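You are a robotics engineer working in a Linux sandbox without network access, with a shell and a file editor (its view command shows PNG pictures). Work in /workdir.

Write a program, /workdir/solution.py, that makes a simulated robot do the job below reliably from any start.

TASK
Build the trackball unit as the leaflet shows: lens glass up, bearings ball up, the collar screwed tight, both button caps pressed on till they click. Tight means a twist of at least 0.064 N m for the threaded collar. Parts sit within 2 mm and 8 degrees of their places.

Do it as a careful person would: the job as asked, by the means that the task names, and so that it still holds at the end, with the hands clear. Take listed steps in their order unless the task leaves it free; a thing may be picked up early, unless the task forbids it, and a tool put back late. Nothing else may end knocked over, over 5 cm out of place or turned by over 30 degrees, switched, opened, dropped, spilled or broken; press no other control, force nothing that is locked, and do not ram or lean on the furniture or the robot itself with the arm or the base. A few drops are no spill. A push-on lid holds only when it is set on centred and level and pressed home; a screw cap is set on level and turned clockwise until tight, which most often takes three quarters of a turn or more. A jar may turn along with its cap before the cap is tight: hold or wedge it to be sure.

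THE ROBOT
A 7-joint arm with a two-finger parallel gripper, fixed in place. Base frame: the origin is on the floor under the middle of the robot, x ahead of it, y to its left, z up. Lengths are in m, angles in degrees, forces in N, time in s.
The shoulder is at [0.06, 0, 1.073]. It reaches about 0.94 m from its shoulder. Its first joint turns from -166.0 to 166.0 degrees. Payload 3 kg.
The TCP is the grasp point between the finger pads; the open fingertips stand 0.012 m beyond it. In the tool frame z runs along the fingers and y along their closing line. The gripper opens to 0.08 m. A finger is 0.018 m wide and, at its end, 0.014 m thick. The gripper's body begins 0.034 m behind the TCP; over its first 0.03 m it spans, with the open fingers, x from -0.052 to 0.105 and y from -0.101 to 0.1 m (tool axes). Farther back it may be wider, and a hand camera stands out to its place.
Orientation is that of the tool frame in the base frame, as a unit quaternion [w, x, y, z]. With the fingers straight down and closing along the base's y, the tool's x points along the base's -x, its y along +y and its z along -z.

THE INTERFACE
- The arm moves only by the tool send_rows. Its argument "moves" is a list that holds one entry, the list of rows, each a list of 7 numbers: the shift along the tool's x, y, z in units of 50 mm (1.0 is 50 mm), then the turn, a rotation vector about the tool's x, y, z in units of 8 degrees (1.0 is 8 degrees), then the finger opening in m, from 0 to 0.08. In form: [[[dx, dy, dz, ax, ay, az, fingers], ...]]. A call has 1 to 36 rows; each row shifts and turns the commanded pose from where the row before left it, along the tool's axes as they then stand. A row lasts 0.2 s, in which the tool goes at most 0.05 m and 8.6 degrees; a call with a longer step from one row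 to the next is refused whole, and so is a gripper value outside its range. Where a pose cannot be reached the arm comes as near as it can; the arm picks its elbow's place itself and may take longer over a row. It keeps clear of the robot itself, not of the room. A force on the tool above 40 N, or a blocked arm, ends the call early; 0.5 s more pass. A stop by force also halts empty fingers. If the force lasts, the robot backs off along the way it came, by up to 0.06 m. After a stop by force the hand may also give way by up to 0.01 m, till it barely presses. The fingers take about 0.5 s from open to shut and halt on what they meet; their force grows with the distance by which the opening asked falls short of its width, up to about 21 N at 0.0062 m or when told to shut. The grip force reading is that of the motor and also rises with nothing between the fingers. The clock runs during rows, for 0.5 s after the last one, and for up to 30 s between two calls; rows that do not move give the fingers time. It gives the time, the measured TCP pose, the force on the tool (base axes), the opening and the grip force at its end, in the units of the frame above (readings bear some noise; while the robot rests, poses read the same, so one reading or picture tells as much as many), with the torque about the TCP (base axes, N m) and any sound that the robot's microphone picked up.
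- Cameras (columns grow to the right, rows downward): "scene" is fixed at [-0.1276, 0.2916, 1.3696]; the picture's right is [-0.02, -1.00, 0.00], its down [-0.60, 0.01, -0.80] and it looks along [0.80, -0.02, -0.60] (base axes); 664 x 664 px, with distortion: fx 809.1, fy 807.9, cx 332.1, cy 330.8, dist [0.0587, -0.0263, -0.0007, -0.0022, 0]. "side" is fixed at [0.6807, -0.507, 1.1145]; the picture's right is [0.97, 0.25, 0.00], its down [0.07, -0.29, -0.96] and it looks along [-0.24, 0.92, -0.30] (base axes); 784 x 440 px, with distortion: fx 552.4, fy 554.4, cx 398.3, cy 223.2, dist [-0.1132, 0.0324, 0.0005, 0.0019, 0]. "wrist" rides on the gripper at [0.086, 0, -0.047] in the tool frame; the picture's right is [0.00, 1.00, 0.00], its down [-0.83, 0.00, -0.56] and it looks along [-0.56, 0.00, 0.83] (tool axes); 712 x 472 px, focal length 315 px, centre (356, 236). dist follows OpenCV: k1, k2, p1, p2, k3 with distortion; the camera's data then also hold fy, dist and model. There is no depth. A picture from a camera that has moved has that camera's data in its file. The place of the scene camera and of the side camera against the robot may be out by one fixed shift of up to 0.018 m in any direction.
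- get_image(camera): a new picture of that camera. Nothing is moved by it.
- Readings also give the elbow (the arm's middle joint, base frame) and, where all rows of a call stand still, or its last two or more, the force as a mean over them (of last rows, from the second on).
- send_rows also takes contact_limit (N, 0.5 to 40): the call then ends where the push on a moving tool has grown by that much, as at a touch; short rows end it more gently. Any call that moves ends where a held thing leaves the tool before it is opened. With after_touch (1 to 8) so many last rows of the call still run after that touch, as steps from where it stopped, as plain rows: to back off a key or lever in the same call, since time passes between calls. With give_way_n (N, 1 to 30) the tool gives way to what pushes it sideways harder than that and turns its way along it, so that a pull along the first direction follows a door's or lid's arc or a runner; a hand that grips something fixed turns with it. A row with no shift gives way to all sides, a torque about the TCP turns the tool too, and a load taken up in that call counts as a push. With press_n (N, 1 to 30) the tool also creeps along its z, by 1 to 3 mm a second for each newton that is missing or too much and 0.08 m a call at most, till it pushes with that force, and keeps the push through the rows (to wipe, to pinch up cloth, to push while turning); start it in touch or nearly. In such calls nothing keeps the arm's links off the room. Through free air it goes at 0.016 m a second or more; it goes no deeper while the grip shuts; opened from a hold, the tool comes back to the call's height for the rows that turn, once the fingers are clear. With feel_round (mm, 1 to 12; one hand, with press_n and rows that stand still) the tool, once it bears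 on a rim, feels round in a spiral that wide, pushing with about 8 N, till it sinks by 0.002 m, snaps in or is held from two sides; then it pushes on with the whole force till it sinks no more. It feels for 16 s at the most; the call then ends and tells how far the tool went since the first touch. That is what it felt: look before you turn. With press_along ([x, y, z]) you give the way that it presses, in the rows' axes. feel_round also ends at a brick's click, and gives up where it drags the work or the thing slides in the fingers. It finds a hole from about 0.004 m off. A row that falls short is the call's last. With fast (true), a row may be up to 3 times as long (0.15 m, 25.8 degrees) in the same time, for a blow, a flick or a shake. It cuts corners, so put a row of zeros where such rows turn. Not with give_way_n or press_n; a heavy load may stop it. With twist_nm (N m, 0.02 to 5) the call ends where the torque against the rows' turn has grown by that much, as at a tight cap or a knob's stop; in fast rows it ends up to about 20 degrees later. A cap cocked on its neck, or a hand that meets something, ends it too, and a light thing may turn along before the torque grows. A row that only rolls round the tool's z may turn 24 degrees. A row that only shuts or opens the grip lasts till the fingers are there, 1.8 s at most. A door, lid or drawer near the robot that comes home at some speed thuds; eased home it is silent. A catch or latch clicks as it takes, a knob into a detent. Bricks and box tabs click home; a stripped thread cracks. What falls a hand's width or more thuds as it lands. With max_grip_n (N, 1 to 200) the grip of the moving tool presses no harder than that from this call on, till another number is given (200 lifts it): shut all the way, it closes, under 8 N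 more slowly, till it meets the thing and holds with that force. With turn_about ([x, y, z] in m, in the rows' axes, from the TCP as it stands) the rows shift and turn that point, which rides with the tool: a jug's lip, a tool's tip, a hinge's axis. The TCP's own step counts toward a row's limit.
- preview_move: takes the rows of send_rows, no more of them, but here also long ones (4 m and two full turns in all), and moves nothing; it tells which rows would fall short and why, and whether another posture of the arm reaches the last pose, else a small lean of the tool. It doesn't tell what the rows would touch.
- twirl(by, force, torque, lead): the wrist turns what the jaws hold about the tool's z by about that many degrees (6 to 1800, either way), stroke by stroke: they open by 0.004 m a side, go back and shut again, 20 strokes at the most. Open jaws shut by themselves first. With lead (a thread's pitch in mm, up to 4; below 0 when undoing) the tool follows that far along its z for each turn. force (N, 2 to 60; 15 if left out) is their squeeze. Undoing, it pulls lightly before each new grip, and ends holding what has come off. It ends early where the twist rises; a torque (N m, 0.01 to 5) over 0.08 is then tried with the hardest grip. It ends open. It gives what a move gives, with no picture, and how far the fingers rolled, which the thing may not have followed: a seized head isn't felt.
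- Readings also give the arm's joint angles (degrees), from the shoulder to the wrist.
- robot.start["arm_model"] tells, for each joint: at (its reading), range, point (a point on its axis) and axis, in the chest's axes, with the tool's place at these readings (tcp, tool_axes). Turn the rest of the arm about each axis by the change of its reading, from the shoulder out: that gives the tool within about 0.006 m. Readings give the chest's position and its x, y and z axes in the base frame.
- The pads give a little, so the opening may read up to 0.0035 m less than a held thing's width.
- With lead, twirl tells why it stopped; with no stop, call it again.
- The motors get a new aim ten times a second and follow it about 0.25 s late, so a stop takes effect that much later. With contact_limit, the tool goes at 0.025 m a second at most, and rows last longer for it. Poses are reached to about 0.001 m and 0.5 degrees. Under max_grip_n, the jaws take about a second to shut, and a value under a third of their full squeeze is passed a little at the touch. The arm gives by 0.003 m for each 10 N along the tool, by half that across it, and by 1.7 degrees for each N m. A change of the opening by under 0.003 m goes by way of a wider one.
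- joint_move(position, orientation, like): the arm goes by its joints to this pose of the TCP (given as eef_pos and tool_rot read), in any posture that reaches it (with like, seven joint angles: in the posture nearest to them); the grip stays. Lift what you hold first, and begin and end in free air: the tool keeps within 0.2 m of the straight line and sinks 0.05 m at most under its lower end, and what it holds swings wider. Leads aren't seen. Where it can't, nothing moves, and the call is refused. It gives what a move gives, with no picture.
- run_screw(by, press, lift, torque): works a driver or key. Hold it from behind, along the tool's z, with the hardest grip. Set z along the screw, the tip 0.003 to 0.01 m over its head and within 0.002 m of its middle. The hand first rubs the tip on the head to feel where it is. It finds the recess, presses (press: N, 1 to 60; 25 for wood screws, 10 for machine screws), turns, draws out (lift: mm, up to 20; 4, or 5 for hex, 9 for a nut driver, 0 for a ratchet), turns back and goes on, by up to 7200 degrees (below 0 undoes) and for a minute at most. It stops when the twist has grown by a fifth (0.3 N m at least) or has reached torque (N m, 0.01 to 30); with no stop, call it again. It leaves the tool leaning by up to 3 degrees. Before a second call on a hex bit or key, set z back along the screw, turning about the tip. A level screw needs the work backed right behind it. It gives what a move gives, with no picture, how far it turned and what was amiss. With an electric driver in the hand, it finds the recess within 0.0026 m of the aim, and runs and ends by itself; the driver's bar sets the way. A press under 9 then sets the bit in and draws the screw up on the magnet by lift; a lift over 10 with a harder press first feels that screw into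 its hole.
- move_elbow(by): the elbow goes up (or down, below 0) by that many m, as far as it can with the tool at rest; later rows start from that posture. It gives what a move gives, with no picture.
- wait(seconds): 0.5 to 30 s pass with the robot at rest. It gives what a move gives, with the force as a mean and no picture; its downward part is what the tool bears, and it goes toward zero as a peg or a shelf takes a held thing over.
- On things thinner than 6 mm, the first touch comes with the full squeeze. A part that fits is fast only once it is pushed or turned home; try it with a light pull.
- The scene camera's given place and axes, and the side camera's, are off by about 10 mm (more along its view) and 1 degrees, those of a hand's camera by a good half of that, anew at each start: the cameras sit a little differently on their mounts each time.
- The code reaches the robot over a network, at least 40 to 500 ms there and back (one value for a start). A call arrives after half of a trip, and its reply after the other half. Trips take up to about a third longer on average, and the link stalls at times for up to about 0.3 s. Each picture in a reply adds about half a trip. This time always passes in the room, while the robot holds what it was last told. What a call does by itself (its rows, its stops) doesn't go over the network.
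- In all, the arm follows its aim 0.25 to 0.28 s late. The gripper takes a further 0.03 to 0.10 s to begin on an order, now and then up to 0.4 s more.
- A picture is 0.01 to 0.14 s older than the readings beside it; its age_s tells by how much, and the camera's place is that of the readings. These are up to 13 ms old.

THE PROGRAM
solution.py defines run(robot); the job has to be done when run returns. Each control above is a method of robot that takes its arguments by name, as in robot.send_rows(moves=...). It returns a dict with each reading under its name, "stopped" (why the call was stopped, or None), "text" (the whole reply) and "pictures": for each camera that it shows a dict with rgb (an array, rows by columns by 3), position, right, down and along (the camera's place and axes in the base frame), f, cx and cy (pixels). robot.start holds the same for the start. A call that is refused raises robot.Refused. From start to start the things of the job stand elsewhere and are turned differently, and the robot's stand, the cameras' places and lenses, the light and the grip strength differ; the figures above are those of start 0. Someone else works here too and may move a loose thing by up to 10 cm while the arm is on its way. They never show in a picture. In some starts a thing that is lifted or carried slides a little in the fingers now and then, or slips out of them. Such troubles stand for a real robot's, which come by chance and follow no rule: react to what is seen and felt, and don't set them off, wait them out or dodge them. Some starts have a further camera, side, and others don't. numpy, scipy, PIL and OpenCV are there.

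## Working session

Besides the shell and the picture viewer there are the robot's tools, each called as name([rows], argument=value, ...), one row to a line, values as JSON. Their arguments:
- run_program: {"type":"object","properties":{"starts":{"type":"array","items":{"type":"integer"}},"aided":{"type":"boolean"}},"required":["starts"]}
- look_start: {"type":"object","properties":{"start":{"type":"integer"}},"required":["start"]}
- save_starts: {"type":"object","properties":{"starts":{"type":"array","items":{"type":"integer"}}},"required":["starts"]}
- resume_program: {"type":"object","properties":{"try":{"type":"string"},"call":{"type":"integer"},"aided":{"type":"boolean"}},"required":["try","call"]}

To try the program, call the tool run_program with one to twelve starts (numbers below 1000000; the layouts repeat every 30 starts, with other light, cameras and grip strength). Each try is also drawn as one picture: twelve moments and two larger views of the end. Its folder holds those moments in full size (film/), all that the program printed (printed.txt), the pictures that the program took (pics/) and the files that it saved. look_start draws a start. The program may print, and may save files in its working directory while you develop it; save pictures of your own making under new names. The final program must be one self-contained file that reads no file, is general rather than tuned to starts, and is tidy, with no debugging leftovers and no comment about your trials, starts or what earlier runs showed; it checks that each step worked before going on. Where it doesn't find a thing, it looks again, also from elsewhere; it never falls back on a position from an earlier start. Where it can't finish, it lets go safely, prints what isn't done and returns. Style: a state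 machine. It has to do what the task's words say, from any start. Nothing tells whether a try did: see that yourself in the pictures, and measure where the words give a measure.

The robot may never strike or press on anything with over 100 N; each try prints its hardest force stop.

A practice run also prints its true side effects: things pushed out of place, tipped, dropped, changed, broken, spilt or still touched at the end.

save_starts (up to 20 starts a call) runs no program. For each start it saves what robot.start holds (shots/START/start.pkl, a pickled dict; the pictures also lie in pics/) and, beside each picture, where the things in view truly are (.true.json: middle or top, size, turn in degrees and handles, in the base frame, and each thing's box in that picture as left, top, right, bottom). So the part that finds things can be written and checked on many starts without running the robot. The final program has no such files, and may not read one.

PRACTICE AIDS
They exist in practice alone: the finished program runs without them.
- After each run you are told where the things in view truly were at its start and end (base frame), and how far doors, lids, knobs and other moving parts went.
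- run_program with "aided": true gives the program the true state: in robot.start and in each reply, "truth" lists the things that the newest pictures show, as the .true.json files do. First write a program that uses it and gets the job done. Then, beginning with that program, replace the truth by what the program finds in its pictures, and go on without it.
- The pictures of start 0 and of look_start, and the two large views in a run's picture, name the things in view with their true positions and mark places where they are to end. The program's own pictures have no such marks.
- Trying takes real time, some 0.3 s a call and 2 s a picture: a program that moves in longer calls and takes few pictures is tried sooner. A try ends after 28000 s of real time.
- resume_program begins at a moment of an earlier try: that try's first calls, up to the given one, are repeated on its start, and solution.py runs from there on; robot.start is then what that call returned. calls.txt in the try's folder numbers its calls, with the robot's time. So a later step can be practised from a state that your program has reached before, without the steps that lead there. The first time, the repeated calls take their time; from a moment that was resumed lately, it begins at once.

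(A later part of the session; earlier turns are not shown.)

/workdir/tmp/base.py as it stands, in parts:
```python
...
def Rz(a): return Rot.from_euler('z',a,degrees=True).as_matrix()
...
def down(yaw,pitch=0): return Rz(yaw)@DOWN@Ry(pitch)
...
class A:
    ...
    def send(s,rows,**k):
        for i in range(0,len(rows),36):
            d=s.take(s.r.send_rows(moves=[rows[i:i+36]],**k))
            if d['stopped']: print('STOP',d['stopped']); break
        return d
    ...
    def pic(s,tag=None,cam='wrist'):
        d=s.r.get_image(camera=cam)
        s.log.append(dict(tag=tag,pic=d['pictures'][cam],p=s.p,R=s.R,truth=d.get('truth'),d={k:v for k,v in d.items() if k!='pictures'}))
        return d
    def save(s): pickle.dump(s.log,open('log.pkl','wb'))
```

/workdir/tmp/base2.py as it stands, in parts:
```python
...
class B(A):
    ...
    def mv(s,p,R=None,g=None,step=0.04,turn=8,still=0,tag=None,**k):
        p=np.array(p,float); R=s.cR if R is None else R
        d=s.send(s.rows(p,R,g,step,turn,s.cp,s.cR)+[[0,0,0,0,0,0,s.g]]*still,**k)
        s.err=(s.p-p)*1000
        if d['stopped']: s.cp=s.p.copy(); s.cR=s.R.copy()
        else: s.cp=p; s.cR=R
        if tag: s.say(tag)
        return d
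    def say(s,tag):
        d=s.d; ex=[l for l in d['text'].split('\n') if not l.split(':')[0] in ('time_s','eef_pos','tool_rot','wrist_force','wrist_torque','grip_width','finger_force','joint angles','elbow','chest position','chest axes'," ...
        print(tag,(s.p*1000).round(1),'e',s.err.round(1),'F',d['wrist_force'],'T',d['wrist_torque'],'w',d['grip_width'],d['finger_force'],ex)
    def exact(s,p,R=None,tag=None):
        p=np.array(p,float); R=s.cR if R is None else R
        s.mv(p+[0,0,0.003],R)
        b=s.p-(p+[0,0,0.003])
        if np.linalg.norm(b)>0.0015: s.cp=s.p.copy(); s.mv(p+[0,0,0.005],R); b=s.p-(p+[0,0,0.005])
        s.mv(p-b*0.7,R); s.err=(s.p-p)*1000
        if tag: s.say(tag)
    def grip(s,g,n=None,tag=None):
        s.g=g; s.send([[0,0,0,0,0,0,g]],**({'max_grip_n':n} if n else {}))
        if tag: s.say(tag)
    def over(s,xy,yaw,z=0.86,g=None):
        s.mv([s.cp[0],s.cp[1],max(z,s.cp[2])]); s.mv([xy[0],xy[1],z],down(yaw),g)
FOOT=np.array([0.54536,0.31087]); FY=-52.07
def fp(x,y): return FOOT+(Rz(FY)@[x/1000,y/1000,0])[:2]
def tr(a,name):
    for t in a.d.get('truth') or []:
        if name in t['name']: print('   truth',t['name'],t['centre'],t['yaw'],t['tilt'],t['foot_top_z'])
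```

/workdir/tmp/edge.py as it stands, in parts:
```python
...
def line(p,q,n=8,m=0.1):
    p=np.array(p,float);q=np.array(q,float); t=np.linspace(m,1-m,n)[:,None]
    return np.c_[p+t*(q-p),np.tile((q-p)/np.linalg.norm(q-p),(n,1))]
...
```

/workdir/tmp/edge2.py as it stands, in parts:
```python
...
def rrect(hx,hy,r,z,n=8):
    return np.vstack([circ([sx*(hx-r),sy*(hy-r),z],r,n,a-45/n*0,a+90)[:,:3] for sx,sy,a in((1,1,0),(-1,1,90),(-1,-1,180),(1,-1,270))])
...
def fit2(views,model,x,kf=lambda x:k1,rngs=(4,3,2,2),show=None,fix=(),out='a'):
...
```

```bash
cd /workdir; ls runs; cat runs/007*/printed.txt | cut -c1-220 | head -30
```

```text
003_start0
004_start0
005_start0
006_start0
007_start0
at [717.8 269.1 771.1] e [-0.4 -0.4 -0.9] F [0.0, 0.5, 0.0] T [0.03, 0.0, -0.01] w 0.0697 0.1 []
grip [717.7 269.1 771.1] e [-0.4 -0.4 -0.9] F [-0.3, 0.1, -0.7] T [0.02, 0.0, 0.0] w 0.0538 12.6 ['mean force: [-0.07, 0.29, -0.05]']
lift [716.8 268.9 860.7] e [-0.9 -0.1 -1.6] F [0.2, 0.4, -0.4] T [0.02, 0.02, -0.01] w 0.0538 12.8 []
   truth threaded collar [0.717, 0.269, 0.856] 57.0 0 [0.83, 0.882]
hover [545.6 310.8 814.2] e [ 0.2 -0.1  0.2] F [0.5, -0.1, -0.4] T [0.03, 0.01, 0.04] w 0.0532 11.9 []
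   truth threaded collar [0.545, 0.311, 0.808] 133.0 0 [0.782, 0.835]
STOP stopped in row 9: the force on the tool changed by as much as was asked; the commanded pose now lies on the row's line, as far along as the tool got
down [545.4 310.5 792.7] e [ 0.1 -0.1  9.3] F [-1.1, 0.1, -3.9] T [-0.03, -0.03, 0.03] w 0.0529 10.8 ["stopped in row 9: the force on the tool changed by as much as was asked; the commanded pose now lies on the row's lin
   truth threaded collar [0.545, 0.311, 0.787] 131.0 0 [0.761, 0.813]
turn [545.3 310.7 792.6] e [ 0.1 -0.1  9.3] F [-0.7, -0.6, 2.4] T [0.0, 0.04, -0.03] w 0.0529 11.0 []
   yaw 71.8
   truth threaded collar [0.546, 0.311, 0.787] 83.0 0 [0.761, 0.813]
   truth weighted foot [0.546, 0.311, 0.757] -52.0 0 [0.74, 0.775]
turn [545.  311.  792.3] e [ 0.1 -0.1  9.3] F [-4.1, -0.6, 2.6] T [-0.04, -0.03, 0.01] w 0.0529 11.3 []
   yaw 23.8
   truth threaded collar [0.546, 0.311, 0.786] 35.0 0 [0.76, 0.812]
   truth weighted foot [0.546, 0.311, 0.757] -52.0 0 [0.74, 0.775]
turn [545.2 311.6 791.8] e [ 0.1 -0.1  9.3] F [-3.2, 2.6, 2.1] T [-0.04, 0.02, 0.02] w 0.0529 11.2 []
   yaw -24.2
   truth threaded collar [0.546, 0.311, 0.786] -13.0 0 [0.76, 0.812]
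   truth weighted foot [0.546, 0.311, 0.757] -52.0 0 [0.74, 0.775]
turn [545.5 311.8 791.6] e [ 0.1 -0.1  9.3] F [-0.5, 2.9, 2.3] T [-0.03, 0.05, -0.04] w 0.0529 11.3 []
   yaw -72.2
   truth threaded collar [0.546, 0.311, 0.786] -61.0 0 [0.76, 0.812]
   truth weighted foot [0.546, 0.311, 0.757] -52.0 0 [0.74, 0.775]
   truth threaded collar [0.546, 0.311, 0.786] -61.0 0 [0.76, 0.812]
   truth weighted foot [0.546, 0.311, 0.757] -52.0 0 [0.74, 0.775]
regrip [546.  310.4 789.6] e [ 0.8 -0.9 -1.8] F [-1.3, -3.0, 1.0] T [0.01, 0.0, -0.02] w 0.0538 12.4 ['mean force: [-0.32, 0.09, 0.14]']
turn [546.  310.4 789.6] e [ 0.8 -0.9 -1.8] F [-0.5, -3.5, 0.4] T [0.02, 0.0, 0.03] w 0.0538 12.5 ['out of reach, approached as far as the arm can: row 1 (row 1: joint 7 at its end (1 is at the shoulder); short by 0.0 m 
   yaw -130.6
```

```bash
cd /workdir; cat > tmp/e5.py <<'E'
def run(robot):
    a=B(robot); a.g=0.056
    src=[.71821,.26953]
    a.over(src,40,g=0.07,z=0.87); a.exact([*src,0.772]); a.grip(0,15,'grip'); a.mv(a.cp+[0,0,0.09]); 
    a.over(FOOT,120,z=0.87); a.exact([*FOOT,0.782+0.032],tag='hover')
    a.mv(a.cp+[0,0,-0.03],step=0.003,contact_limit=4); a.say('down'); tot=0
    for k in range(8):
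        y0=120
        for i in range(3):
            d=a.send([[0,0,0,0,0,1.5,a.g]]*4,press_n=3,twist_nm=0.07); y=np.degrees(np.arctan2(-a.R[1,0],-a.R[0,0])); tot+=y0-y; y0=y
            print(round(tot),(a.p*1000).round(1),d['wrist_force'],d['wrist_torque'],d['stopped'],[(t['yaw']) for t in d['truth'] if 'collar' in t['name'] or 'foot' in t['name']])
            if d['stopped']: break
        if d['stopped']: break
        a.cp=a.p.copy(); a.cR=a.R.copy(); z=a.p[2]; a.grip(0.064); a.mv([*FOOT,z],down(120)); a.grip(0,15)
    print(robot.wait(seconds=1)['text'])
    a.pic('col_turn'); tr(a,'collar'); tr(a,'foot')
    for i in range(5):
        d=a.send([[0,0,0,0,0,0.25,a.g]]); print(np.degrees(np.arctan2(-a.R[1,0],-a.R[0,0])).round(1),(a.p*1000).round(1),d['wrist_force'],d['wrist_torque'],d['stopped'],d.get('sound'),[(t['yaw']) for t in d['truth'] if 'collar' in t['name'] or 'foot' in t['name']])
    a.grip(0.07,tag='open'); a.cp=a.p.copy(); a.cR=a.R.copy(); a.mv(a.cp+[0,0,0.06]); a.pic('done'); tr(a,'collar'); tr(a,'foot')
    a.save()
E
cat tmp/base.py tmp/base2.py tmp/e5.py > solution.py
```

```text
(no output)
```

resume_program(try="runs/006_start0", call=35, aided=true)

```text
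start 0: the program ran to its end; ended at 147 s after 66 calls; force stops 0; side effects: none; picture: runs/008_start0/film.png
truly, at the start (base frame, m): weighted foot middle [0.545, 0.311, 0.757], turned -52.0 degrees; blue sensor board middle [0.435, 0.516, 0.755], turned -22.0 degrees; bearing carrier middle [0.651, 0.224, 0.747], turned 173.0 degrees; lens barrel middle [0.408, 0.433, 0.751], turned 70.0 degrees; ball bearing unit middle [0.397, 0.292, 0.748], turned -163.0 degrees; ball bearing unit middle [0.549, 0.204, 0.748], turned 12.0 degrees; ball bearing unit middle [0.42, 0.27, 0.748], turned 105.0 degrees; red ball middle [0.364, 0.368, 0.757], turned 116.0 degrees; threaded collar middle [0.718, 0.269, 0.766], turned 57.0 degrees; button cap middle [0.759, 0.098, 0.746], turned -60.0 degrees; button cap middle [0.641, 0.374, 0.746], turned 42.0 degrees
truly, at the end (base frame, m): weighted foot middle [0.545, 0.311, 0.757], turned -52.0 degrees; bearing carrier middle [0.545, 0.31, 0.773], turned -52.0 degrees; lens barrel middle [0.408, 0.433, 0.751], turned 70.0 degrees; ball bearing unit middle [0.397, 0.292, 0.748], turned -163.0 degrees; ball bearing unit middle [0.549, 0.204, 0.748], turned 12.0 degrees; ball bearing unit middle [0.42, 0.27, 0.748], turned 105.0 degrees; red ball middle [0.364, 0.368, 0.757], turned 116.0 degrees; threaded collar middle [0.545, 0.311, 0.782], turned 138.0 degrees; button cap middle [0.759, 0.098, 0.746], turned -60.0 degrees; button cap middle [0.641, 0.374, 0.746], turned 42.0 degrees; small parts tray middle [0.446, 0.468, 0.746], turned -42.0 degrees; leaflet middle [0.734, 0.487, 0.873], turned -50.0 degrees
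1.1 786.4] [3.5, 2.0, 2.8] [-0.04, 0.07, 0.01] None [-52.0, -32.0]
577 [545.7 310.7 786.2] [3.8, -0.1, 2.4] [-0.02, 0.06, -0.03] None [-52.0, -81.0]
624 [545.5 311.5 784.6] [-0.7, -0.8, 2.4] [-0.02, -0.01, 0.0] None [-52.0, -129.0]
672 [545.9 311.1 784.3] [3.2, 1.0, 1.9] [-0.05, 0.04, 0.03] None [-52.0, -177.0]
721 [546.  310.8 783.9] [2.7, -1.3, 2.0] [0.03, 0.01, -0.04] None [-52.0, 135.0]
768 [545.5 311.6 782.4] [-1.6, -1.0, 4.7] [-0.04, 0.03, 0.01] None [-52.0, 87.0]
816 [546.  311.2 782.2] [0.4, -1.0, 3.1] [-0.01, 0.02, 0.01] None [-52.0, 38.0]
865 [545.9 310.7 782.1] [-1.6, -2.6, 3.4] [0.01, -0.01, 0.02] None [-52.0, -10.0]
913 [545.7 311.4 780.7] [-0.5, -0.2, 2.5] [-0.04, 0.05, -0.03] None [-52.0, -58.0]
960 [546.  311.2 780.1] [-0.6, 0.6, 2.2] [0.02, 0.0, 0.0] None [-52.0, -106.0]
1009 [546.1 310.9 779.9] [-2.4, -2.2, 2.5] [0.24, -0.05, -0.06] None [-52.0, -154.0]
1056 [546.  312.2 779.2] [0.4, -2.0, 2.3] [0.02, 0.02, 0.05] None [-52.0, 157.0]
STOP stopped in row 3: the torque grew by the amount asked; the commanded pose is now the measured one
1066 [546.1 312.2 779.2] [-0.2, -0.8, 0.5] [0.0, 0.0, 0.03] stopped in row 3: the torque grew by the amount asked; the commanded pose is now the measured one [-52.0, 148.0]
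time_s: 140.7
eef_pos: [0.5461, 0.3122, 0.7792]
tool_rot: [0.0, -0.519, 0.855, -0.001]
wrist_force: [-0.3, -0.1, -0.5]
mean force: [0.45, 0.23, 0.18]
wrist_torque: [0.0, 0.02, 0.02]
grip_width: 0.0537
finger_force: 13.3
joint angles: [18.1, 34.4, 13.6, 119.3, -16.8, 28.0, -18.3]
elbow: [0.2858, 0.0961, 1.287]
chest position: [0.0001, -0.0, 1.0729]
chest axes: [[1.0, 0.0, 0.0], [0.0, 1.0, 0.0], [0.0, 0.0, 1.0]]
   truth threaded collar [0.545, 0.311, 0.782] 148.0 0 [0.756, 0.808]
   truth weighted foot [0.545, 0.311, 0.757] -52.0 0 [0.74, 0.775]
61.1 [546.1 312.1 779.2] [0.3, 0.5, -0.3] [-0.02, 0.03, 0.09] None None [-52.0, 146.0]
59.0 [546.2 312.1 779.2] [-0.3, 0.3, -1.0] [0.01, 0.02, 0.09] None None [-52.0, 144.0]
57.0 [546.2 312.1 779.2] [0.4, -0.1, -0.1] [-0.01, 0.04, 0.03] None None [-52.0, 142.0]
55.0 [546.2 312.1 779.2] [0.3, -0.8, 0.2] [-0.02, -0.01, 0.08] None None [-52.0, 140.0]
53.1 [546.2 312.1 779.1] [0.2, 0.7, 0.0] [-0.01, 0.01, 0.04] None None [-52.0, 138.0]
open [546.2 312.1 779.1] e [-1.   1.4 -0.8] F [-0.5, 0.0, -0.2] T [-0.02, -0.02, 0.0] w 0.0697 0.1 ['mean force: [0.1, -0.12, -0.15]']
   truth threaded collar [0.545, 0.311, 0.782] 138.0 0 [0.756, 0.808]
   truth weighted foot [0.545, 0.311, 0.757] -52.0 0 [0.74, 0.775]
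```

```bash
cd /workdir; tail -14 runs/008_start0/calls.txt | tr '\n' ';'; cat > tmp/e6.py <<'E'
def run(robot):
    a=B(robot); a.g=0
    for i in range(22):
        T=[]
        for j in range(8): T.append(a.send([[0,0,0,0,0,0,0]])['wrist_torque'][2])
        d=a.d
        print(np.degrees(np.arctan2(-a.R[1,0],-a.R[0,0])).round(1),np.mean(T).round(3),np.std(T).round(3),d['mean force'],[(t['yaw']) for t in d['truth'] if 'collar' in t['name'] or 'foot' in t['name']])
        d=a.send([[0,0,0,0,0,0.5,0]]); 
        if set(d)-set(robot.start)-{'mean force'}: print(d['text'])
E
cat tmp/base.py tmp/base2.py tmp/e6.py > solution.py
```

```text
88 134.9 s send_rows;89 136.6 s send_rows;90 138.0 s send_rows;91 139.1 s send_rows;92 140.7 s wait;93 140.8 s get_image;94 141.6 s send_rows;95 142.4 s send_rows;96 143.3 s send_rows;97 144.1 s send_rows;98 144.9 s send_rows;99 145.9 s send_rows;100 146.9 s send_rows;101 147.0 s get_image;
```

resume_program(try="runs/008_start0", call=91, aided=true)

```text
start 0: the program ran to its end; ended at 304 s after 198 calls; force stops 0; side effects: tb collar is still touched; picture: runs/009_start0/film.png
truly, at the start (base frame, m): weighted foot middle [0.545, 0.311, 0.757], turned -52.0 degrees; blue sensor board middle [0.435, 0.516, 0.755], turned -22.0 degrees; bearing carrier middle [0.651, 0.224, 0.747], turned 173.0 degrees; lens barrel middle [0.408, 0.433, 0.751], turned 70.0 degrees; ball bearing unit middle [0.397, 0.292, 0.748], turned -163.0 degrees; ball bearing unit middle [0.549, 0.204, 0.748], turned 12.0 degrees; ball bearing unit middle [0.42, 0.27, 0.748], turned 105.0 degrees; red ball middle [0.364, 0.368, 0.757], turned 116.0 degrees; threaded collar middle [0.718, 0.269, 0.766], turned 57.0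 degrees; button cap middle [0.759, 0.098, 0.746], turned -60.0 degrees; button cap middle [0.641, 0.374, 0.746], turned 42.0 degrees
truly, at the end (base frame, m): weighted foot middle [0.545, 0.313, 0.757], turned -123.0 degrees; bearing carrier middle [0.545, 0.313, 0.773], turned -123.0 degrees; lens barrel middle [0.408, 0.433, 0.751], turned 70.0 degrees; ball bearing unit middle [0.397, 0.292, 0.748], turned -163.0 degrees; ball bearing unit middle [0.549, 0.204, 0.748], turned 12.0 degrees; ball bearing unit middle [0.42, 0.27, 0.748], turned 105.0 degrees; red ball middle [0.364, 0.368, 0.757], turned 116.0 degrees; threaded collar middle [0.545, 0.313, 0.782], turned 62.0 degrees; button cap middle [0.759, 0.098, 0.746], turned -60.0 degrees; button cap middle [0.641, 0.374, 0.746], turned 42.0 degrees; small parts tray middle [0.446, 0.468, 0.746], turned -42.0 degrees; leaflet middle [0.734, 0.487, 0.873], turned -50.0 degrees
62.6 0.081 0.028 [-0.66, -0.16, 0.04] [-52.0, 144.0]
58.7 0.065 0.016 [0.0, -0.11, 0.18] [-52.0, 141.0]
54.6 0.073 0.012 [0.24, -0.01, -0.1] [-52.0, 136.0]
50.9 0.248 0.023 [0.24, 0.06, 0.09] [-52.0, 133.0]
46.9 0.219 0.021 [-0.53, -2.9, 0.35] [-55.0, 130.0]
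42.9 0.144 0.025 [-0.26, 0.48, -0.2] [-58.0, 127.0]
39.0 0.181 0.031 [0.0, -1.06, -0.16] [-62.0, 124.0]
34.8 0.235 0.025 [-0.05, 1.26, -0.45] [-64.0, 121.0]
30.5 0.011 0.022 [-0.52, -0.13, -0.2] [-68.0, 118.0]
26.7 -0.001 0.015 [0.67, 0.53, -0.92] [-72.0, 114.0]
22.8 0.009 0.02 [0.77, 0.26, -0.56] [-76.0, 110.0]
18.5 -0.006 0.017 [-1.21, 0.65, -0.24] [-80.0, 106.0]
14.6 0.019 0.024 [-0.22, -0.31, -0.18] [-84.0, 102.0]
10.6 -0.035 0.027 [0.74, 0.63, -0.31] [-88.0, 98.0]
6.8 0.019 0.022 [-0.82, 0.53, -0.01] [-92.0, 94.0]
2.7 0.025 0.029 [0.29, -0.68, 0.1] [-96.0, 90.0]
-1.6 0.004 0.019 [-0.34, 1.05, 0.06] [-100.0, 86.0]
-5.5 0.011 0.024 [-0.27, -0.67, -0.51] [-104.0, 82.0]
-9.1 0.021 0.019 [-0.8, 0.94, -0.4] [-107.0, 78.0]
-13.4 0.021 0.026 [0.28, -0.73, -0.19] [-112.0, 74.0]
-17.2 -0.019 0.014 [-1.12, 0.69, -0.19] [-116.0, 70.0]
-21.4 -0.012 0.02 [0.32, -1.12, 0.18] [-120.0, 66.0]
```

```bash
cd /workdir; python3 - <<'E'
import pickle,cv2,numpy as np
out=[]
for s,c,plane in ((0,'side','y'),(9,'scene','y'),(17,'scene','x'),(1,'side','x')):
    d=pickle.load(open(f'shots/{s}/start.pkl','rb')); p=d['pictures'][c]
    u,v=np.meshgrid(np.arange(-.13,.13,.0005),np.arange(.24,-.03,-.0005))
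    P=np.array(d['eef_pos'])+(np.stack([-u,0*u,v],-1) if plane=='y' else np.stack([0*u,u,v],-1))
    R=np.array([p['right'],p['down'],p['along']]); q=(P.reshape(-1,3)-p['position'])@R.T
    uv=cv2.projectPoints(q,np.zeros(3),np.zeros(3),np.array([[p['f'],0,p['cx']],[0,p['fy'],p['cy']],[0,0,1]]),p['dist'])[0].reshape(*u.shape,2).astype(np.float32)
    im=cv2.remap(p['rgb'],uv[...,0],uv[...,1],cv2.INTER_CUBIC)[:,:,::-1].copy(); im=np.clip(im*1.4,0,255).astype(np.uint8)
    for x in range(-120,121,20): cv2.line(im,(260+2*x,0),(260+2*x,540),(0,0,255) if x==0 else (0,160,0),1)
    for z in range(-20,240,20): cv2.line(im,(0,480-2*z),(520,480-2*z),(0,0,255) if z==0 else (0,160,0),1)
    out.append(im)
cv2.imwrite('tmp/a.png',np.hstack(out[:3]))
E
```

```text
(no output)
```

View /workdir/tmp/a.png

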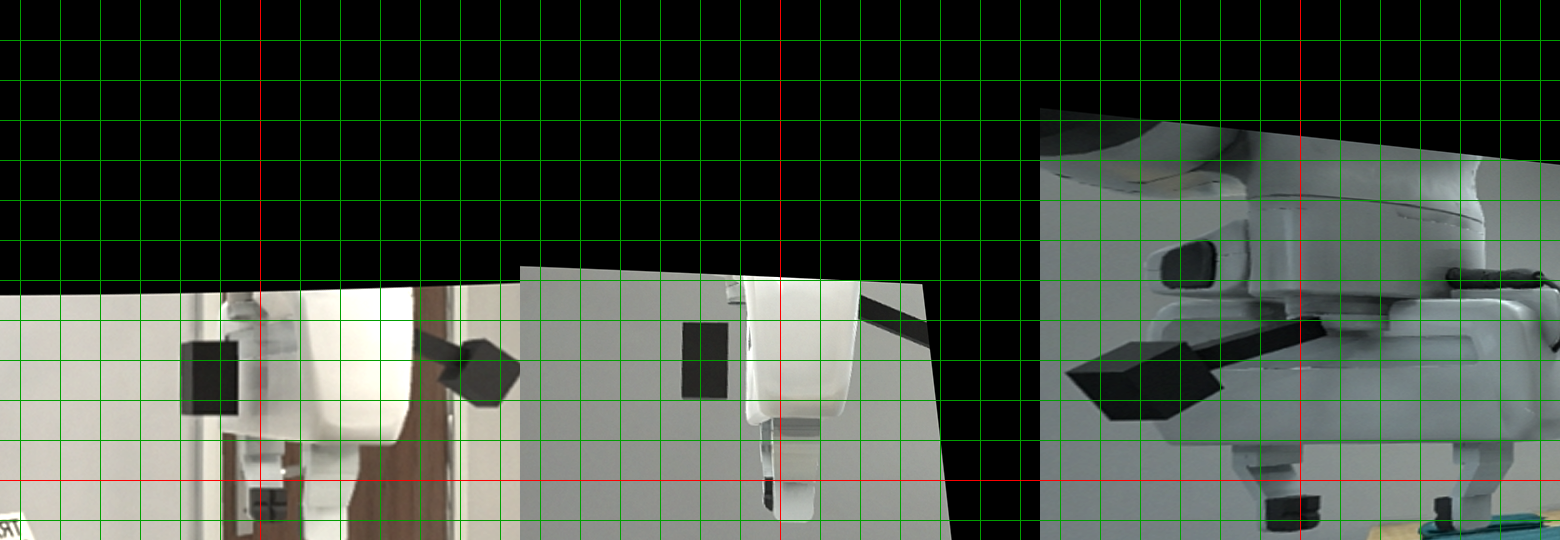

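```bash
cd /workdir; cat > tmp/e7.py <<'E'
def run(robot):
    a=B(robot); a.g=0.056
    for src,y,dst,Y,off in (([.64143,.37431],41.8,fp(47,0),127.93,0),([.759,.098],120,fp(-47,0),-52.07,0)):
        a.over(src,y,g=0.054,z=0.86); a.exact([*src,0.745+0.012],tag='at'); a.grip(0,12,'grip'); a.mv(a.cp+[0,0,0.1]); tr(a,'cap')
        a.over(dst,Y,z=0.86); a.exact([*dst,0.766+0.017],tag='hover'); a.pic('cap_hover'); tr(a,'cap')
        for i in range(3):
            d=a.mv([*dst,0.771],step=0.002,contact_limit=3+2*i,tag='down')
            if not d['stopped']: break
        a.pic('cap_in'); tr(a,'cap')
        a.grip(0.054); a.mv(a.cp+[0,0,0.015]); a.pic('cap_set'); tr(a,'cap'); a.grip(0.002,200); a.mv([*dst,0.7845])
        for i in range(10):
            d=a.mv(a.cp+[0,0,-0.0011],still=2,tag='press')
            if d['mean force'][2]>22: break
        a.mv(a.cp+[0,0,0.03]); a.pic('cap_done'); tr(a,'cap')
    a.save()
E
cat tmp/base.py tmp/base2.py tmp/e7.py > solution.py
```

```text
(no output)
```

resume_program(try="runs/008_start0", call=101, aided=true)

```text
start 0: the program ran to its end; ended at 223 s after 67 calls; force stops 0; side effects: none; picture: runs/010_start0/film.png
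truly, at the start (base frame, m): weighted foot middle [0.545, 0.311, 0.757], turned -52.0 degrees; blue sensor board middle [0.435, 0.516, 0.755], turned -22.0 degrees; bearing carrier middle [0.651, 0.224, 0.747], turned 173.0 degrees; lens barrel middle [0.408, 0.433, 0.751], turned 70.0 degrees; ball bearing unit middle [0.397, 0.292, 0.748], turned -163.0 degrees; ball bearing unit middle [0.549, 0.204, 0.748], turned 12.0 degrees; ball bearing unit middle [0.42, 0.27, 0.748], turned 105.0 degrees; red ball middle [0.364, 0.368, 0.757], turned 116.0 degrees; threaded collar middle [0.718, 0.269, 0.766], turned 57.0 degrees; button cap middle [0.759, 0.098, 0.746], turned -60.0 degrees; button cap middle [0.641, 0.374, 0.746], turned 42.0 degrees
truly, at the end (base frame, m): weighted foot middle [0.545, 0.311, 0.757], turned -52.0 degrees; lens barrel middle [0.408, 0.433, 0.751], turned 70.0 degrees; ball bearing unit middle [0.397, 0.292, 0.748], turned -163.0 degrees; ball bearing unit middle [0.549, 0.204, 0.748], turned 12.0 degrees; ball bearing unit middle [0.42, 0.27, 0.748], turned 105.0 degrees; red ball middle [0.364, 0.368, 0.757], turned 116.0 degrees; threaded collar middle [0.545, 0.311, 0.782], turned 134.0 degrees; button cap middle [0.517, 0.348, 0.764], turned 128.0 degrees; button cap middle [0.574, 0.274, 0.763], turned 127.0 degrees; small parts tray middle [0.446, 0.468, 0.746], turned -42.0 degrees; leaflet middle [0.734, 0.487, 0.873], turned -50.0 degrees
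 as was asked; the commanded pose now lies on the row's line, as far along as the tool got
down [516.7 347.6 775.4] e [ 0.2 -0.3  4.4] F [0.3, 0.3, 0.0] T [0.03, -0.01, -0.01] w 0.039 12.3 ["stopped in row 3: the force on the tool changed by as much as was asked; the commanded pose now lies on the row's line, as far along as the tool got"]
STOP stopped in row 3: the force on the tool changed by as much as was asked; the commanded pose now lies on the row's line, as far along as the tool got
down [516.7 347.9 775.4] e [ 0.2 -0.   4.4] F [0.2, 0.4, 1.2] T [0.01, 0.0, 0.02] w 0.039 12.5 ["stopped in row 3: the force on the tool changed by as much as was asked; the commanded pose now lies on the row's line, as far along as the tool got"]
   truth button cap [0.517, 0.348, 0.764] 128.0 0 [0.758, 0.77]
   truth button cap [0.574, 0.274, 0.763] 127.0 0 [0.757, 0.769]
   truth button cap [0.517, 0.348, 0.764] 128.0 0 [0.758, 0.77]
   truth button cap [0.574, 0.274, 0.763] 127.0 0 [0.757, 0.769]
press [516.1 347.6 782.9] e [-0.4 -0.3 -0.5] F [0.2, -0.8, 0.8] T [-0.01, 0.02, -0.01] w 0.0017 0.0 ['mean force: [0.48, -0.29, 0.05]']
press [516.1 347.6 782.5] e [-0.4 -0.3  0.2] F [-0.1, -0.3, 3.0] T [0.01, 0.01, -0.03] w 0.0017 0.0 ['mean force: [-0.31, -0.41, 1.94]']
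press [516.1 347.7 782.5] e [-0.4 -0.2  1.3] F [-0.8, -1.0, 4.8] T [-0.04, 0.05, -0.01] w 0.0017 0.1 ['mean force: [-1.01, -0.72, 4.9]']
press [516.2 347.7 782.5] e [-0.3 -0.2  2.4] F [-1.7, -2.7, 7.6] T [-0.01, 0.04, -0.01] w 0.0017 0.1 ['mean force: [-1.59, -1.15, 7.02]']
press [516.2 347.8 782.5] e [-0.3 -0.1  3.5] F [-1.9, -2.0, 9.6] T [-0.04, 0.03, 0.01] w 0.0017 0.0 ['mean force: [-2.72, -1.8, 9.34]']
press [516.3 347.8 782.4] e [-0.2 -0.1  4.5] F [-3.3, -3.2, 10.8] T [-0.05, 0.01, 0.01] w 0.0017 0.1 ['mean force: [-2.86, -2.54, 11.68]']
press [516.4 347.9 782.4] e [-0.1 -0.   5.6] F [-3.9, -3.0, 13.2] T [-0.05, 0.08, 0.0] w 0.0017 0.0 ['mean force: [-3.9, -3.1, 13.81]']
press [516.5 347.9 782.4] e [ 0.  -0.   6.7] F [-4.6, -1.8, 14.8] T [-0.08, 0.08, -0.06] w 0.0017 0.0 ['mean force: [-4.73, -1.43, 15.41]']
press [516.6 348.  782.4] e [0.1 0.1 7.8] F [-5.3, -2.8, 19.1] T [-0.05, 0.15, -0.01] w 0.0017 0.0 ['mean force: [-5.7, -2.6, 19.51]']
press [516.6 348.1 782.4] e [0.1 0.2 8.9] F [-5.7, -5.2, 21.8] T [-0.14, 0.11, 0.0] w 0.0017 0.1 ['mean force: [-4.66, -4.79, 21.85]']
   truth button cap [0.517, 0.348, 0.764] 128.0 0 [0.758, 0.77]
   truth button cap [0.574, 0.274, 0.763] 127.0 0 [0.757, 0.769]
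```

```bash
cd /workdir; cat runs/010*/printed.txt | cut -c1-250 | head -26
```

```text
at [640.9 374.6 758.5] e [-0.5  0.3  1.5] F [-0.5, -0.3, 3.5] T [-0.14, 0.18, -0.01] w 0.0542 0.0 []
grip [641.8 375.1 758. ] e [-0.5  0.3  1.5] F [1.0, -0.1, 1.7] T [-0.14, 0.12, 0.02] w 0.0394 10.1 ['mean force: [0.24, 0.09, 2.67]']
   truth button cap [0.759, 0.098, 0.746] -60.0 0 [0.74, 0.752]
   truth button cap [0.641, 0.375, 0.844] 42.0 0 [0.838, 0.85]
hover [573.1 274.2 782.1] e [-1.2  0.4 -0.9] F [-0.6, 0.8, 0.1] T [0.03, 0.01, -0.02] w 0.039 12.0 []
   truth button cap [0.759, 0.098, 0.746] -60.0 0 [0.74, 0.752]
   truth button cap [0.574, 0.274, 0.769] 128.0 1 [0.762, 0.775]
STOP stopped in row 5: the force on the tool changed by as much as was asked; the commanded pose now lies on the row's line, as far along as the tool got
down [574.1 274.4 777.8] e [-0.2  0.6  6.8] F [-0.1, -0.4, 0.7] T [0.01, -0.01, 0.03] w 0.039 12.5 ["stopped in row 5: the force on the tool changed by as much as was asked; the commanded pose now lies on the row's line, as far along as the tool got"
STOP stopped in row 3: the force on the tool changed by as much as was asked; the commanded pose now lies on the row's line, as far along as the tool got
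down [573.7 273.9 776.5] e [-0.6  0.1  5.5] F [0.4, 0.6, -1.9] T [-0.08, -0.07, -0.07] w 0.039 11.8 ['heard: snap', "stopped in row 3: the force on the tool changed by as much as was asked; the commanded pose now lies on the row's line, as far along 
STOP stopped in row 3: the force on the tool changed by as much as was asked; the commanded pose now lies on the row's line, as far along as the tool got
down [573.7 274.  776.4] e [-0.6  0.2  5.4] F [-0.7, 0.0, -0.4] T [-0.08, -0.02, -0.1] w 0.039 11.9 ["stopped in row 3: the force on the tool changed by as much as was asked; the commanded pose now lies on the row's line, as far along as the tool got
   truth button cap [0.759, 0.098, 0.746] -60.0 0 [0.74, 0.752]
   truth button cap [0.574, 0.274, 0.763] 128.0 0 [0.757, 0.769]
   truth button cap [0.759, 0.098, 0.746] -60.0 0 [0.74, 0.752]
   truth button cap [0.574, 0.274, 0.763] 127.0 0 [0.757, 0.769]
press [573.9 274.1 783.2] e [-0.4  0.3 -0.2] F [0.2, -0.9, 0.2] T [0.0, -0.03, -0.04] w 0.0009 0.1 ['mean force: [0.12, 0.05, 0.29]']
press [574.  274.1 782.3] e [-0.3  0.3  0. ] F [0.1, 0.3, 0.5] T [-0.01, 0.02, 0.0] w 0.0009 0.1 ['mean force: [-0.14, -0.1, -0.16]']
press [574.  274.1 781.4] e [-0.3  0.3  0.2] F [0.2, 0.6, 0.9] T [0.04, 0.01, 0.03] w 0.0009 0.1 ['mean force: [-0.04, 0.05, 0.02]']
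press [574.  274.  781.3] e [-0.3  0.2  1.2] F [-0.3, -0.1, 2.7] T [0.0, 0.03, 0.02] w 0.0009 0.1 ['mean force: [-0.44, -0.33, 2.37]']
press [574.  274.  781.3] e [-0.3  0.2  2.3] F [-1.2, -1.5, 5.6] T [-0.01, 0.04, -0.02] w 0.0009 0.1 ['mean force: [-1.2, -0.71, 4.86]']
press [574.1 274.  781.3] e [-0.2  0.2  3.4] F [-1.2, -1.5, 6.0] T [0.01, 0.06, -0.02] w 0.0009 0.0 ['mean force: [-1.92, -1.37, 7.12]']
press [574.1 274.  781.3] e [-0.2  0.2  4.5] F [-3.4, -2.0, 10.6] T [-0.02, 0.09, 0.03] w 0.0009 0.0 ['mean force: [-2.67, -1.77, 9.34]']
press [574.1 274.  781.2] e [-0.2  0.2  5.5] F [-3.4, -0.2, 13.2] T [-0.04, 0.11, 0.02] w 0.0009 0.0 ['mean force: [-4.22, -0.92, 13.55]']
press [574.1 274.  781.2] e [-0.2  0.2  6.6] F [-5.0, -3.0, 16.8] T [-0.04, 0.12, 0.06] w 0.0009 0.0 ['mean force: [-5.13, -3.16, 16.43]']
```

```bash
cd /workdir; grep -n "heard" runs/010*/printed.txt | cut -c1-150; sed -n 32,42p runs/010*/printed.txt | cut -c1-150; python3 - <<'E'
import pickle,cv2,numpy as np
L=pickle.load(open('/workdir/runs/010_start0/log.pkl','rb'))
ims=[l['pic']['rgb'][:,:,::-1] for l in L]
cr=[cv2.resize(cv2.rotate(i[200:440,226:466],cv2.ROTATE_180),None,fx=2,fy=2,interpolation=cv2.INTER_CUBIC) for i in ims]
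cv2.imwrite('/workdir/tmp/a.png',np.vstack([np.hstack([cr[i] for i in r]) for r in ((0,1,2),(4,5,6))]))
E
```

```text
11:down [573.7 273.9 776.5] e [-0.6  0.1  5.5] F [0.4, 0.6, -1.9] T [-0.08, -0.07, -0.07] w 0.039 11.8 ['heard: snap', "stopped in row 3: the force on
   truth button cap [0.759, 0.098, 0.847] -60.0 0 [0.841, 0.853]
   truth button cap [0.574, 0.274, 0.763] 127.0 0 [0.757, 0.769]
hover [516.5 347.6 782.2] e [ 0.  -0.3 -0.8] F [0.0, -0.9, -0.4] T [-0.03, 0.0, -0.02] w 0.039 12.6 []
   truth button cap [0.517, 0.348, 0.771] 128.0 0 [0.765, 0.777]
   truth button cap [0.574, 0.274, 0.763] 127.0 0 [0.757, 0.769]
STOP stopped in row 6: the force on the tool changed by as much as was asked; the commanded pose now lies on the row's line, as far along as the tool 
down [516.5 347.5 775.4] e [ 0.  -0.4  4.4] F [-0.3, 0.4, 0.4] T [-0.01, -0.01, -0.02] w 0.039 12.0 ["stopped in row 6: the force on the tool changed 
STOP stopped in row 3: the force on the tool changed by as much as was asked; the commanded pose now lies on the row's line, as far along as the tool 
down [516.7 347.6 775.4] e [ 0.2 -0.3  4.4] F [0.3, 0.3, 0.0] T [0.03, -0.01, -0.01] w 0.039 12.3 ["stopped in row 3: the force on the tool changed by
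STOP stopped in row 3: the force on the tool changed by as much as was asked; the commanded pose now lies on the row's line, as far along as the tool 
down [516.7 347.9 775.4] e [ 0.2 -0.   4.4] F [0.2, 0.4, 1.2] T [0.01, 0.0, 0.02] w 0.039 12.5 ["stopped in row 3: the force on the tool changed by as
```

View /workdir/tmp/a.png

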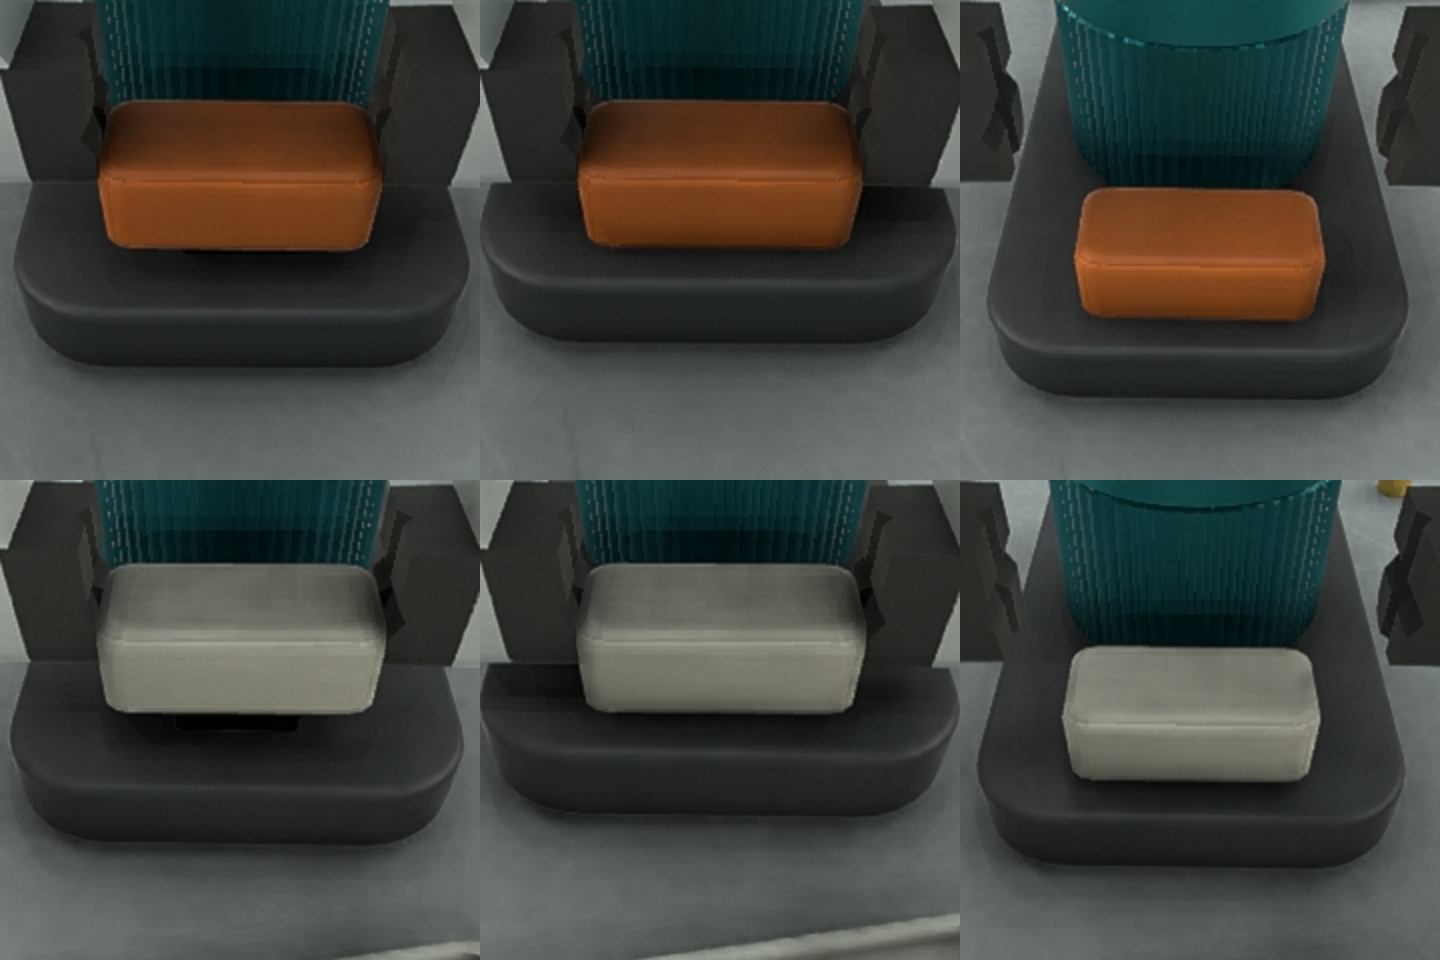

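```bash
cd /workdir; cat > tmp/g7.py <<'E'
exec(open('/workdir/tmp/edge2.py').read())
L=pickle.load(open('/workdir/runs/010_start0/log.pkl','rb'))
def cap(x,p):
    hx,hy,r,h,c=9.85,19.8,4.1,11.85,1.3
    return [(np.vstack([rrect(hx,hy,r,0),rrect(hx,hy,r,h-c),rrect(hx-.3*c,hy-.3*c,r-.3*c,h-.3*c),rrect(hx-c,hy-c,max(r-c,.1),h)]),p)]
for i,(x0,p) in ((2,([574.2,273.8,757.2,128],np.array([1,0,-1]))),(3,([574.2,273.8,757.2,128],np.array([1,0,-1]))),(6,([516.5,348,758.4,128],1)),(7,([516.5,348,758.4,128],1))):
    for fix in ((),(2,)):
        x=fit2([L[i]],lambda x:cap(x,p),x0,fix=fix); print('   in foot frame',(Rz(52.07)@(x[:3]-[545.36,310.87,740])).round(2))
E
python3 tmp/g7.py; grep -n "" runs/010_start0/calls.txt | sed -n '135,156p' | cut -d: -f2 | tr '\n' ';'
```

```text
mad 0.298 inl 0.76 [574.18, 273.57, 756.57, 127.31]
   in foot frame [47.14 -0.2  16.57]
mad 0.518 inl 0.54 [574.48, 273.05, 757.2, 128.77]
   in foot frame [47.73 -0.28 17.2 ]
mad 0.217 inl 0.7 [574.38, 273.85, 756.59, 127.68]
   in foot frame [47.04  0.13 16.59]
mad 0.413 inl 0.62 [574.45, 273.76, 757.2, 127.48]
   in foot frame [47.16  0.14 17.2 ]
mad 0.205 inl 0.86 [516.8, 348.36, 757.8, 128.35]
   in foot frame [-47.13   0.52  17.8 ]
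mad 0.49 inl 0.65 [516.47, 348.86, 758.4, 128.48]
   in foot frame [-47.72   0.57  18.4 ]
mad 0.144 inl 0.96 [516.63, 348.29, 758.12, 128.61]
   in foot frame [-47.17   0.34  18.12]
mad 0.173 inl 0.91 [516.47, 348.5, 758.4, 128.77]
   in foot frame [-47.44   0.34  18.4 ]
135 185.2 s send_rows;136 187.2 s send_rows;137 188.6 s send_rows;138 189.4 s send_rows;139 190.2 s send_rows;140 191.6 s send_rows;141 192.8 s send_rows;142 193.7 s send_rows;143 198.7 s send_rows;144 199.9 s send_rows;145 200.7 s send_rows;146 201.5 s send_rows;147 201.6 s get_image;148 203.4 s send_rows;149 204.6 s send_rows;150 206.1 s send_rows;151 206.2 s get_image;152 207.2 s send_rows;153 208.1 s send_rows;154 208.2 s get_image;155 209.2 s send_rows;156 210.0 s send_rows;
```

```bash
cd /workdir; cat > tmp/e8.py <<'E'
def run(robot):
    a=B(robot); a.g=0.0; a.grip(0,200); dst=fp(-47,0)
    for Y in (-52.07,127.93):
        a.mv([*dst,0.83]); a.mv([*dst,0.83],down((Y+np.degrees(np.arctan2(-a.R[1,0],-a.R[0,0])))/2)); a.mv([*dst,0.83],down(Y)); a.exact([*dst,0.782]); a.mv([*dst,0.777],step=0.002)
        for i in range(14):
            d=a.mv(a.cp+[0,0,-0.0012],still=2); print(Y,(a.p*1000).round(1),d['mean force'],d.get('heard'),d['stopped'])
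            if d['mean force'][2]>30 or d.get('heard'): break
        if d.get('heard'): break
    print(d['text'],list(d)); a.grip(0.054); a.mv([*dst,0.83]); a.pic(); tr(a,'cap')
E
cat tmp/base.py tmp/base2.py tmp/e8.py > solution.py
```

```text
(no output)
```

resume_program(try="runs/010_start0", call=147, aided=true)

```text
start 0: the program ran to its end; ended at 242 s after 33 calls; force stops 0; side effects: none; picture: runs/011_start0/film.png
truly, at the start (base frame, m): weighted foot middle [0.545, 0.311, 0.757], turned -52.0 degrees; blue sensor board middle [0.435, 0.516, 0.755], turned -22.0 degrees; bearing carrier middle [0.651, 0.224, 0.747], turned 173.0 degrees; lens barrel middle [0.408, 0.433, 0.751], turned 70.0 degrees; ball bearing unit middle [0.397, 0.292, 0.748], turned -163.0 degrees; ball bearing unit middle [0.549, 0.204, 0.748], turned 12.0 degrees; ball bearing unit middle [0.42, 0.27, 0.748], turned 105.0 degrees; red ball middle [0.364, 0.368, 0.757], turned 116.0 degrees; threaded collar middle [0.718, 0.269, 0.766], turned 57.0 degrees; button cap middle [0.759, 0.098, 0.746], turned -60.0 degrees; button cap middle [0.641, 0.374, 0.746], turned 42.0 degrees
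truly, at the end (base frame, m): weighted foot middle [0.545, 0.311, 0.757], turned -52.0 degrees; blue sensor board middle [0.545, 0.311, 0.766], turned -54.0 degrees; bearing carrier middle [0.545, 0.31, 0.773], turned -52.0 degrees; lens barrel middle [0.408, 0.433, 0.751], turned 70.0 degrees; ball bearing unit middle [0.397, 0.292, 0.748], turned -163.0 degrees; ball bearing unit middle [0.549, 0.204, 0.748], turned 12.0 degrees; ball bearing unit middle [0.42, 0.27, 0.748], turned 105.0 degrees; red ball middle [0.364, 0.368, 0.757], turned 116.0 degrees; threaded collar middle [0.545, 0.311, 0.782], turned 134.0 degrees; button cap middle [0.516, 0.348, 0.763], turned -52.0 degrees; button cap middle [0.574, 0.273, 0.763], turned 128.0 degrees; small parts tray middle [0.446, 0.468, 0.746], turned -42.0 degrees; leaflet middle [0.734, 0.487, 0.873], turned -50.0 degrees
-52.07 [516.5 348.2 776.8] [-1.17, -0.6, 2.14] None None
-52.07 [516.5 348.2 776.8] [-2.2, -1.85, 6.84] None None
-52.07 [516.5 348.2 776.7] [-2.98, -2.18, 9.23] None None
-52.07 [516.5 348.2 776.7] [-4.29, -2.49, 11.48] None None
-52.07 [516.5 348.2 776.7] [-4.55, -2.87, 13.77] None None
-52.07 [516.5 348.3 776.6] [-5.37, -3.48, 15.84] None None
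-52.07 [516.5 348.3 776.3] [-6.11, -4.47, 17.88] None None
-52.07 [516.4 348.3 775.8] [-6.24, -4.28, 19.71] None None
-52.07 [516.4 348.3 775.3] [-7.07, -5.2, 22.04] None None
-52.07 [516.5 348.3 775.3] [-8.42, -5.92, 25.17] None None
-52.07 [516.4 348.3 775.1] [-8.83, -6.64, 27.53] None None
-52.07 [516.4 348.3 775.1] [-9.85, -7.21, 29.31] None None
-52.07 [516.4 348.3 775.1] [-10.63, -7.69, 32.09] None None
127.93 [516.5 347.7 776.4] [0.06, -3.1, 2.91] None None
127.93 [516.6 347.7 776.3] [-1.17, -3.57, 5.93] None None
127.93 [516.6 347.7 776.2] [-1.89, -4.16, 8.43] None None
127.93 [516.7 347.3 775.2] [-2.8, -4.61, 10.22] snap None
time_s: 239.4
eef_pos: [0.5167, 0.3473, 0.7752]
tool_rot: [0.001, 0.9, -0.437, 0.0]
wrist_force: [-1.3, -5.0, 8.5]
mean force: [-2.8, -4.61, 10.22]
wrist_torque: [-0.04, -0.01, -0.05]
grip_width: 0.0386
finger_force: 19.8
joint angles: [9.4, 37.7, 26.1, 118.8, -32.0, 30.6, -69.3]
elbow: [0.3035, 0.0773, 1.2779]
joints allow a turn about the tool's z of: [250.0, -160.0]
chest position: [-0.0, -0.0003, 1.0731]
chest axes: [[1.0, 0.0, 0.0002], [0.0, 1.0, 0.0002], [-0.0002, -0.0002, 1.0]]
heard: snap ['stopped', 'text', 'time_s', 'eef_pos', 'tool_rot', 'wrist_force', 'mean force', 'wrist_torque', 'grip_width', 'finger_force', 'joint angles', 'elbow', "joints allow a turn about the tool's z of", 'chest position', 'chest axes', 'heard', 'truth', 'pictures']
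   truth button cap [0.516, 0.348, 0.763] -52.0 0 [0.757, 0.769]
   truth button cap [0.574, 0.273, 0.763] 128.0 0 [0.757, 0.769]
```

```bash
cd /workdir; sed -n '102,114p' runs/010_start0/calls.txt | tr '\n' ';'; cat > tmp/e8.py <<'E'
def run(robot):
    a=B(robot); a.g=0.0; a.grip(0,200); dst=fp(47,0)
    a.mv([*dst,0.86]); a.mv([0.62,0.1,0.9],down(0)); 
    # look at the underside with the side camera
    a.mv([0.66,-0.25,1.05],down(-75)); a.mv([0.66,-0.25,1.09],down(-75,75)); a.pic('under','side'); a.mv([0.66,-0.25,1.05],down(-75))
    a.mv([0.62,0.1,0.9],down(0)); a.mv([*dst,0.86])
    for Y,off in ((-52.07,0),(-52.07,0.6),(-52.07,-0.6),(127.93,0)):
        dst=fp(47,off)
        a.mv([*dst,0.83]); a.mv([*dst,0.83],down((Y+np.degrees(np.arctan2(-a.R[1,0],-a.R[0,0])))/2)); a.mv([*dst,0.83],down(Y)); a.exact([*dst,0.784]); a.mv([*dst,0.779],step=0.002)
        for i in range(14):
            d=a.mv(a.cp+[0,0,-0.0015],still=2)
            if d['mean force'][2]>20 or d.get('heard'): break
        print(Y,(a.p*1000).round(1),d['mean force'],d.get('heard'),d['stopped']); tr(a,'cap')
        if d.get('heard'): break
    a.grip(0.054); a.mv([*dst,0.83]); a.pic(); tr(a,'cap'); a.save()
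E
cat tmp/base.py tmp/base2.py tmp/e8.py > solution.py
```

```text
102 150.0 s send_rows;103 151.2 s send_rows;104 152.4 s send_rows;105 153.2 s send_rows;106 154.0 s send_rows;107 155.8 s send_rows;108 157.1 s send_rows;109 157.9 s send_rows;110 161.2 s send_rows;111 162.2 s send_rows;112 163.0 s send_rows;113 163.1 s get_image;114 164.8 s send_rows;
```

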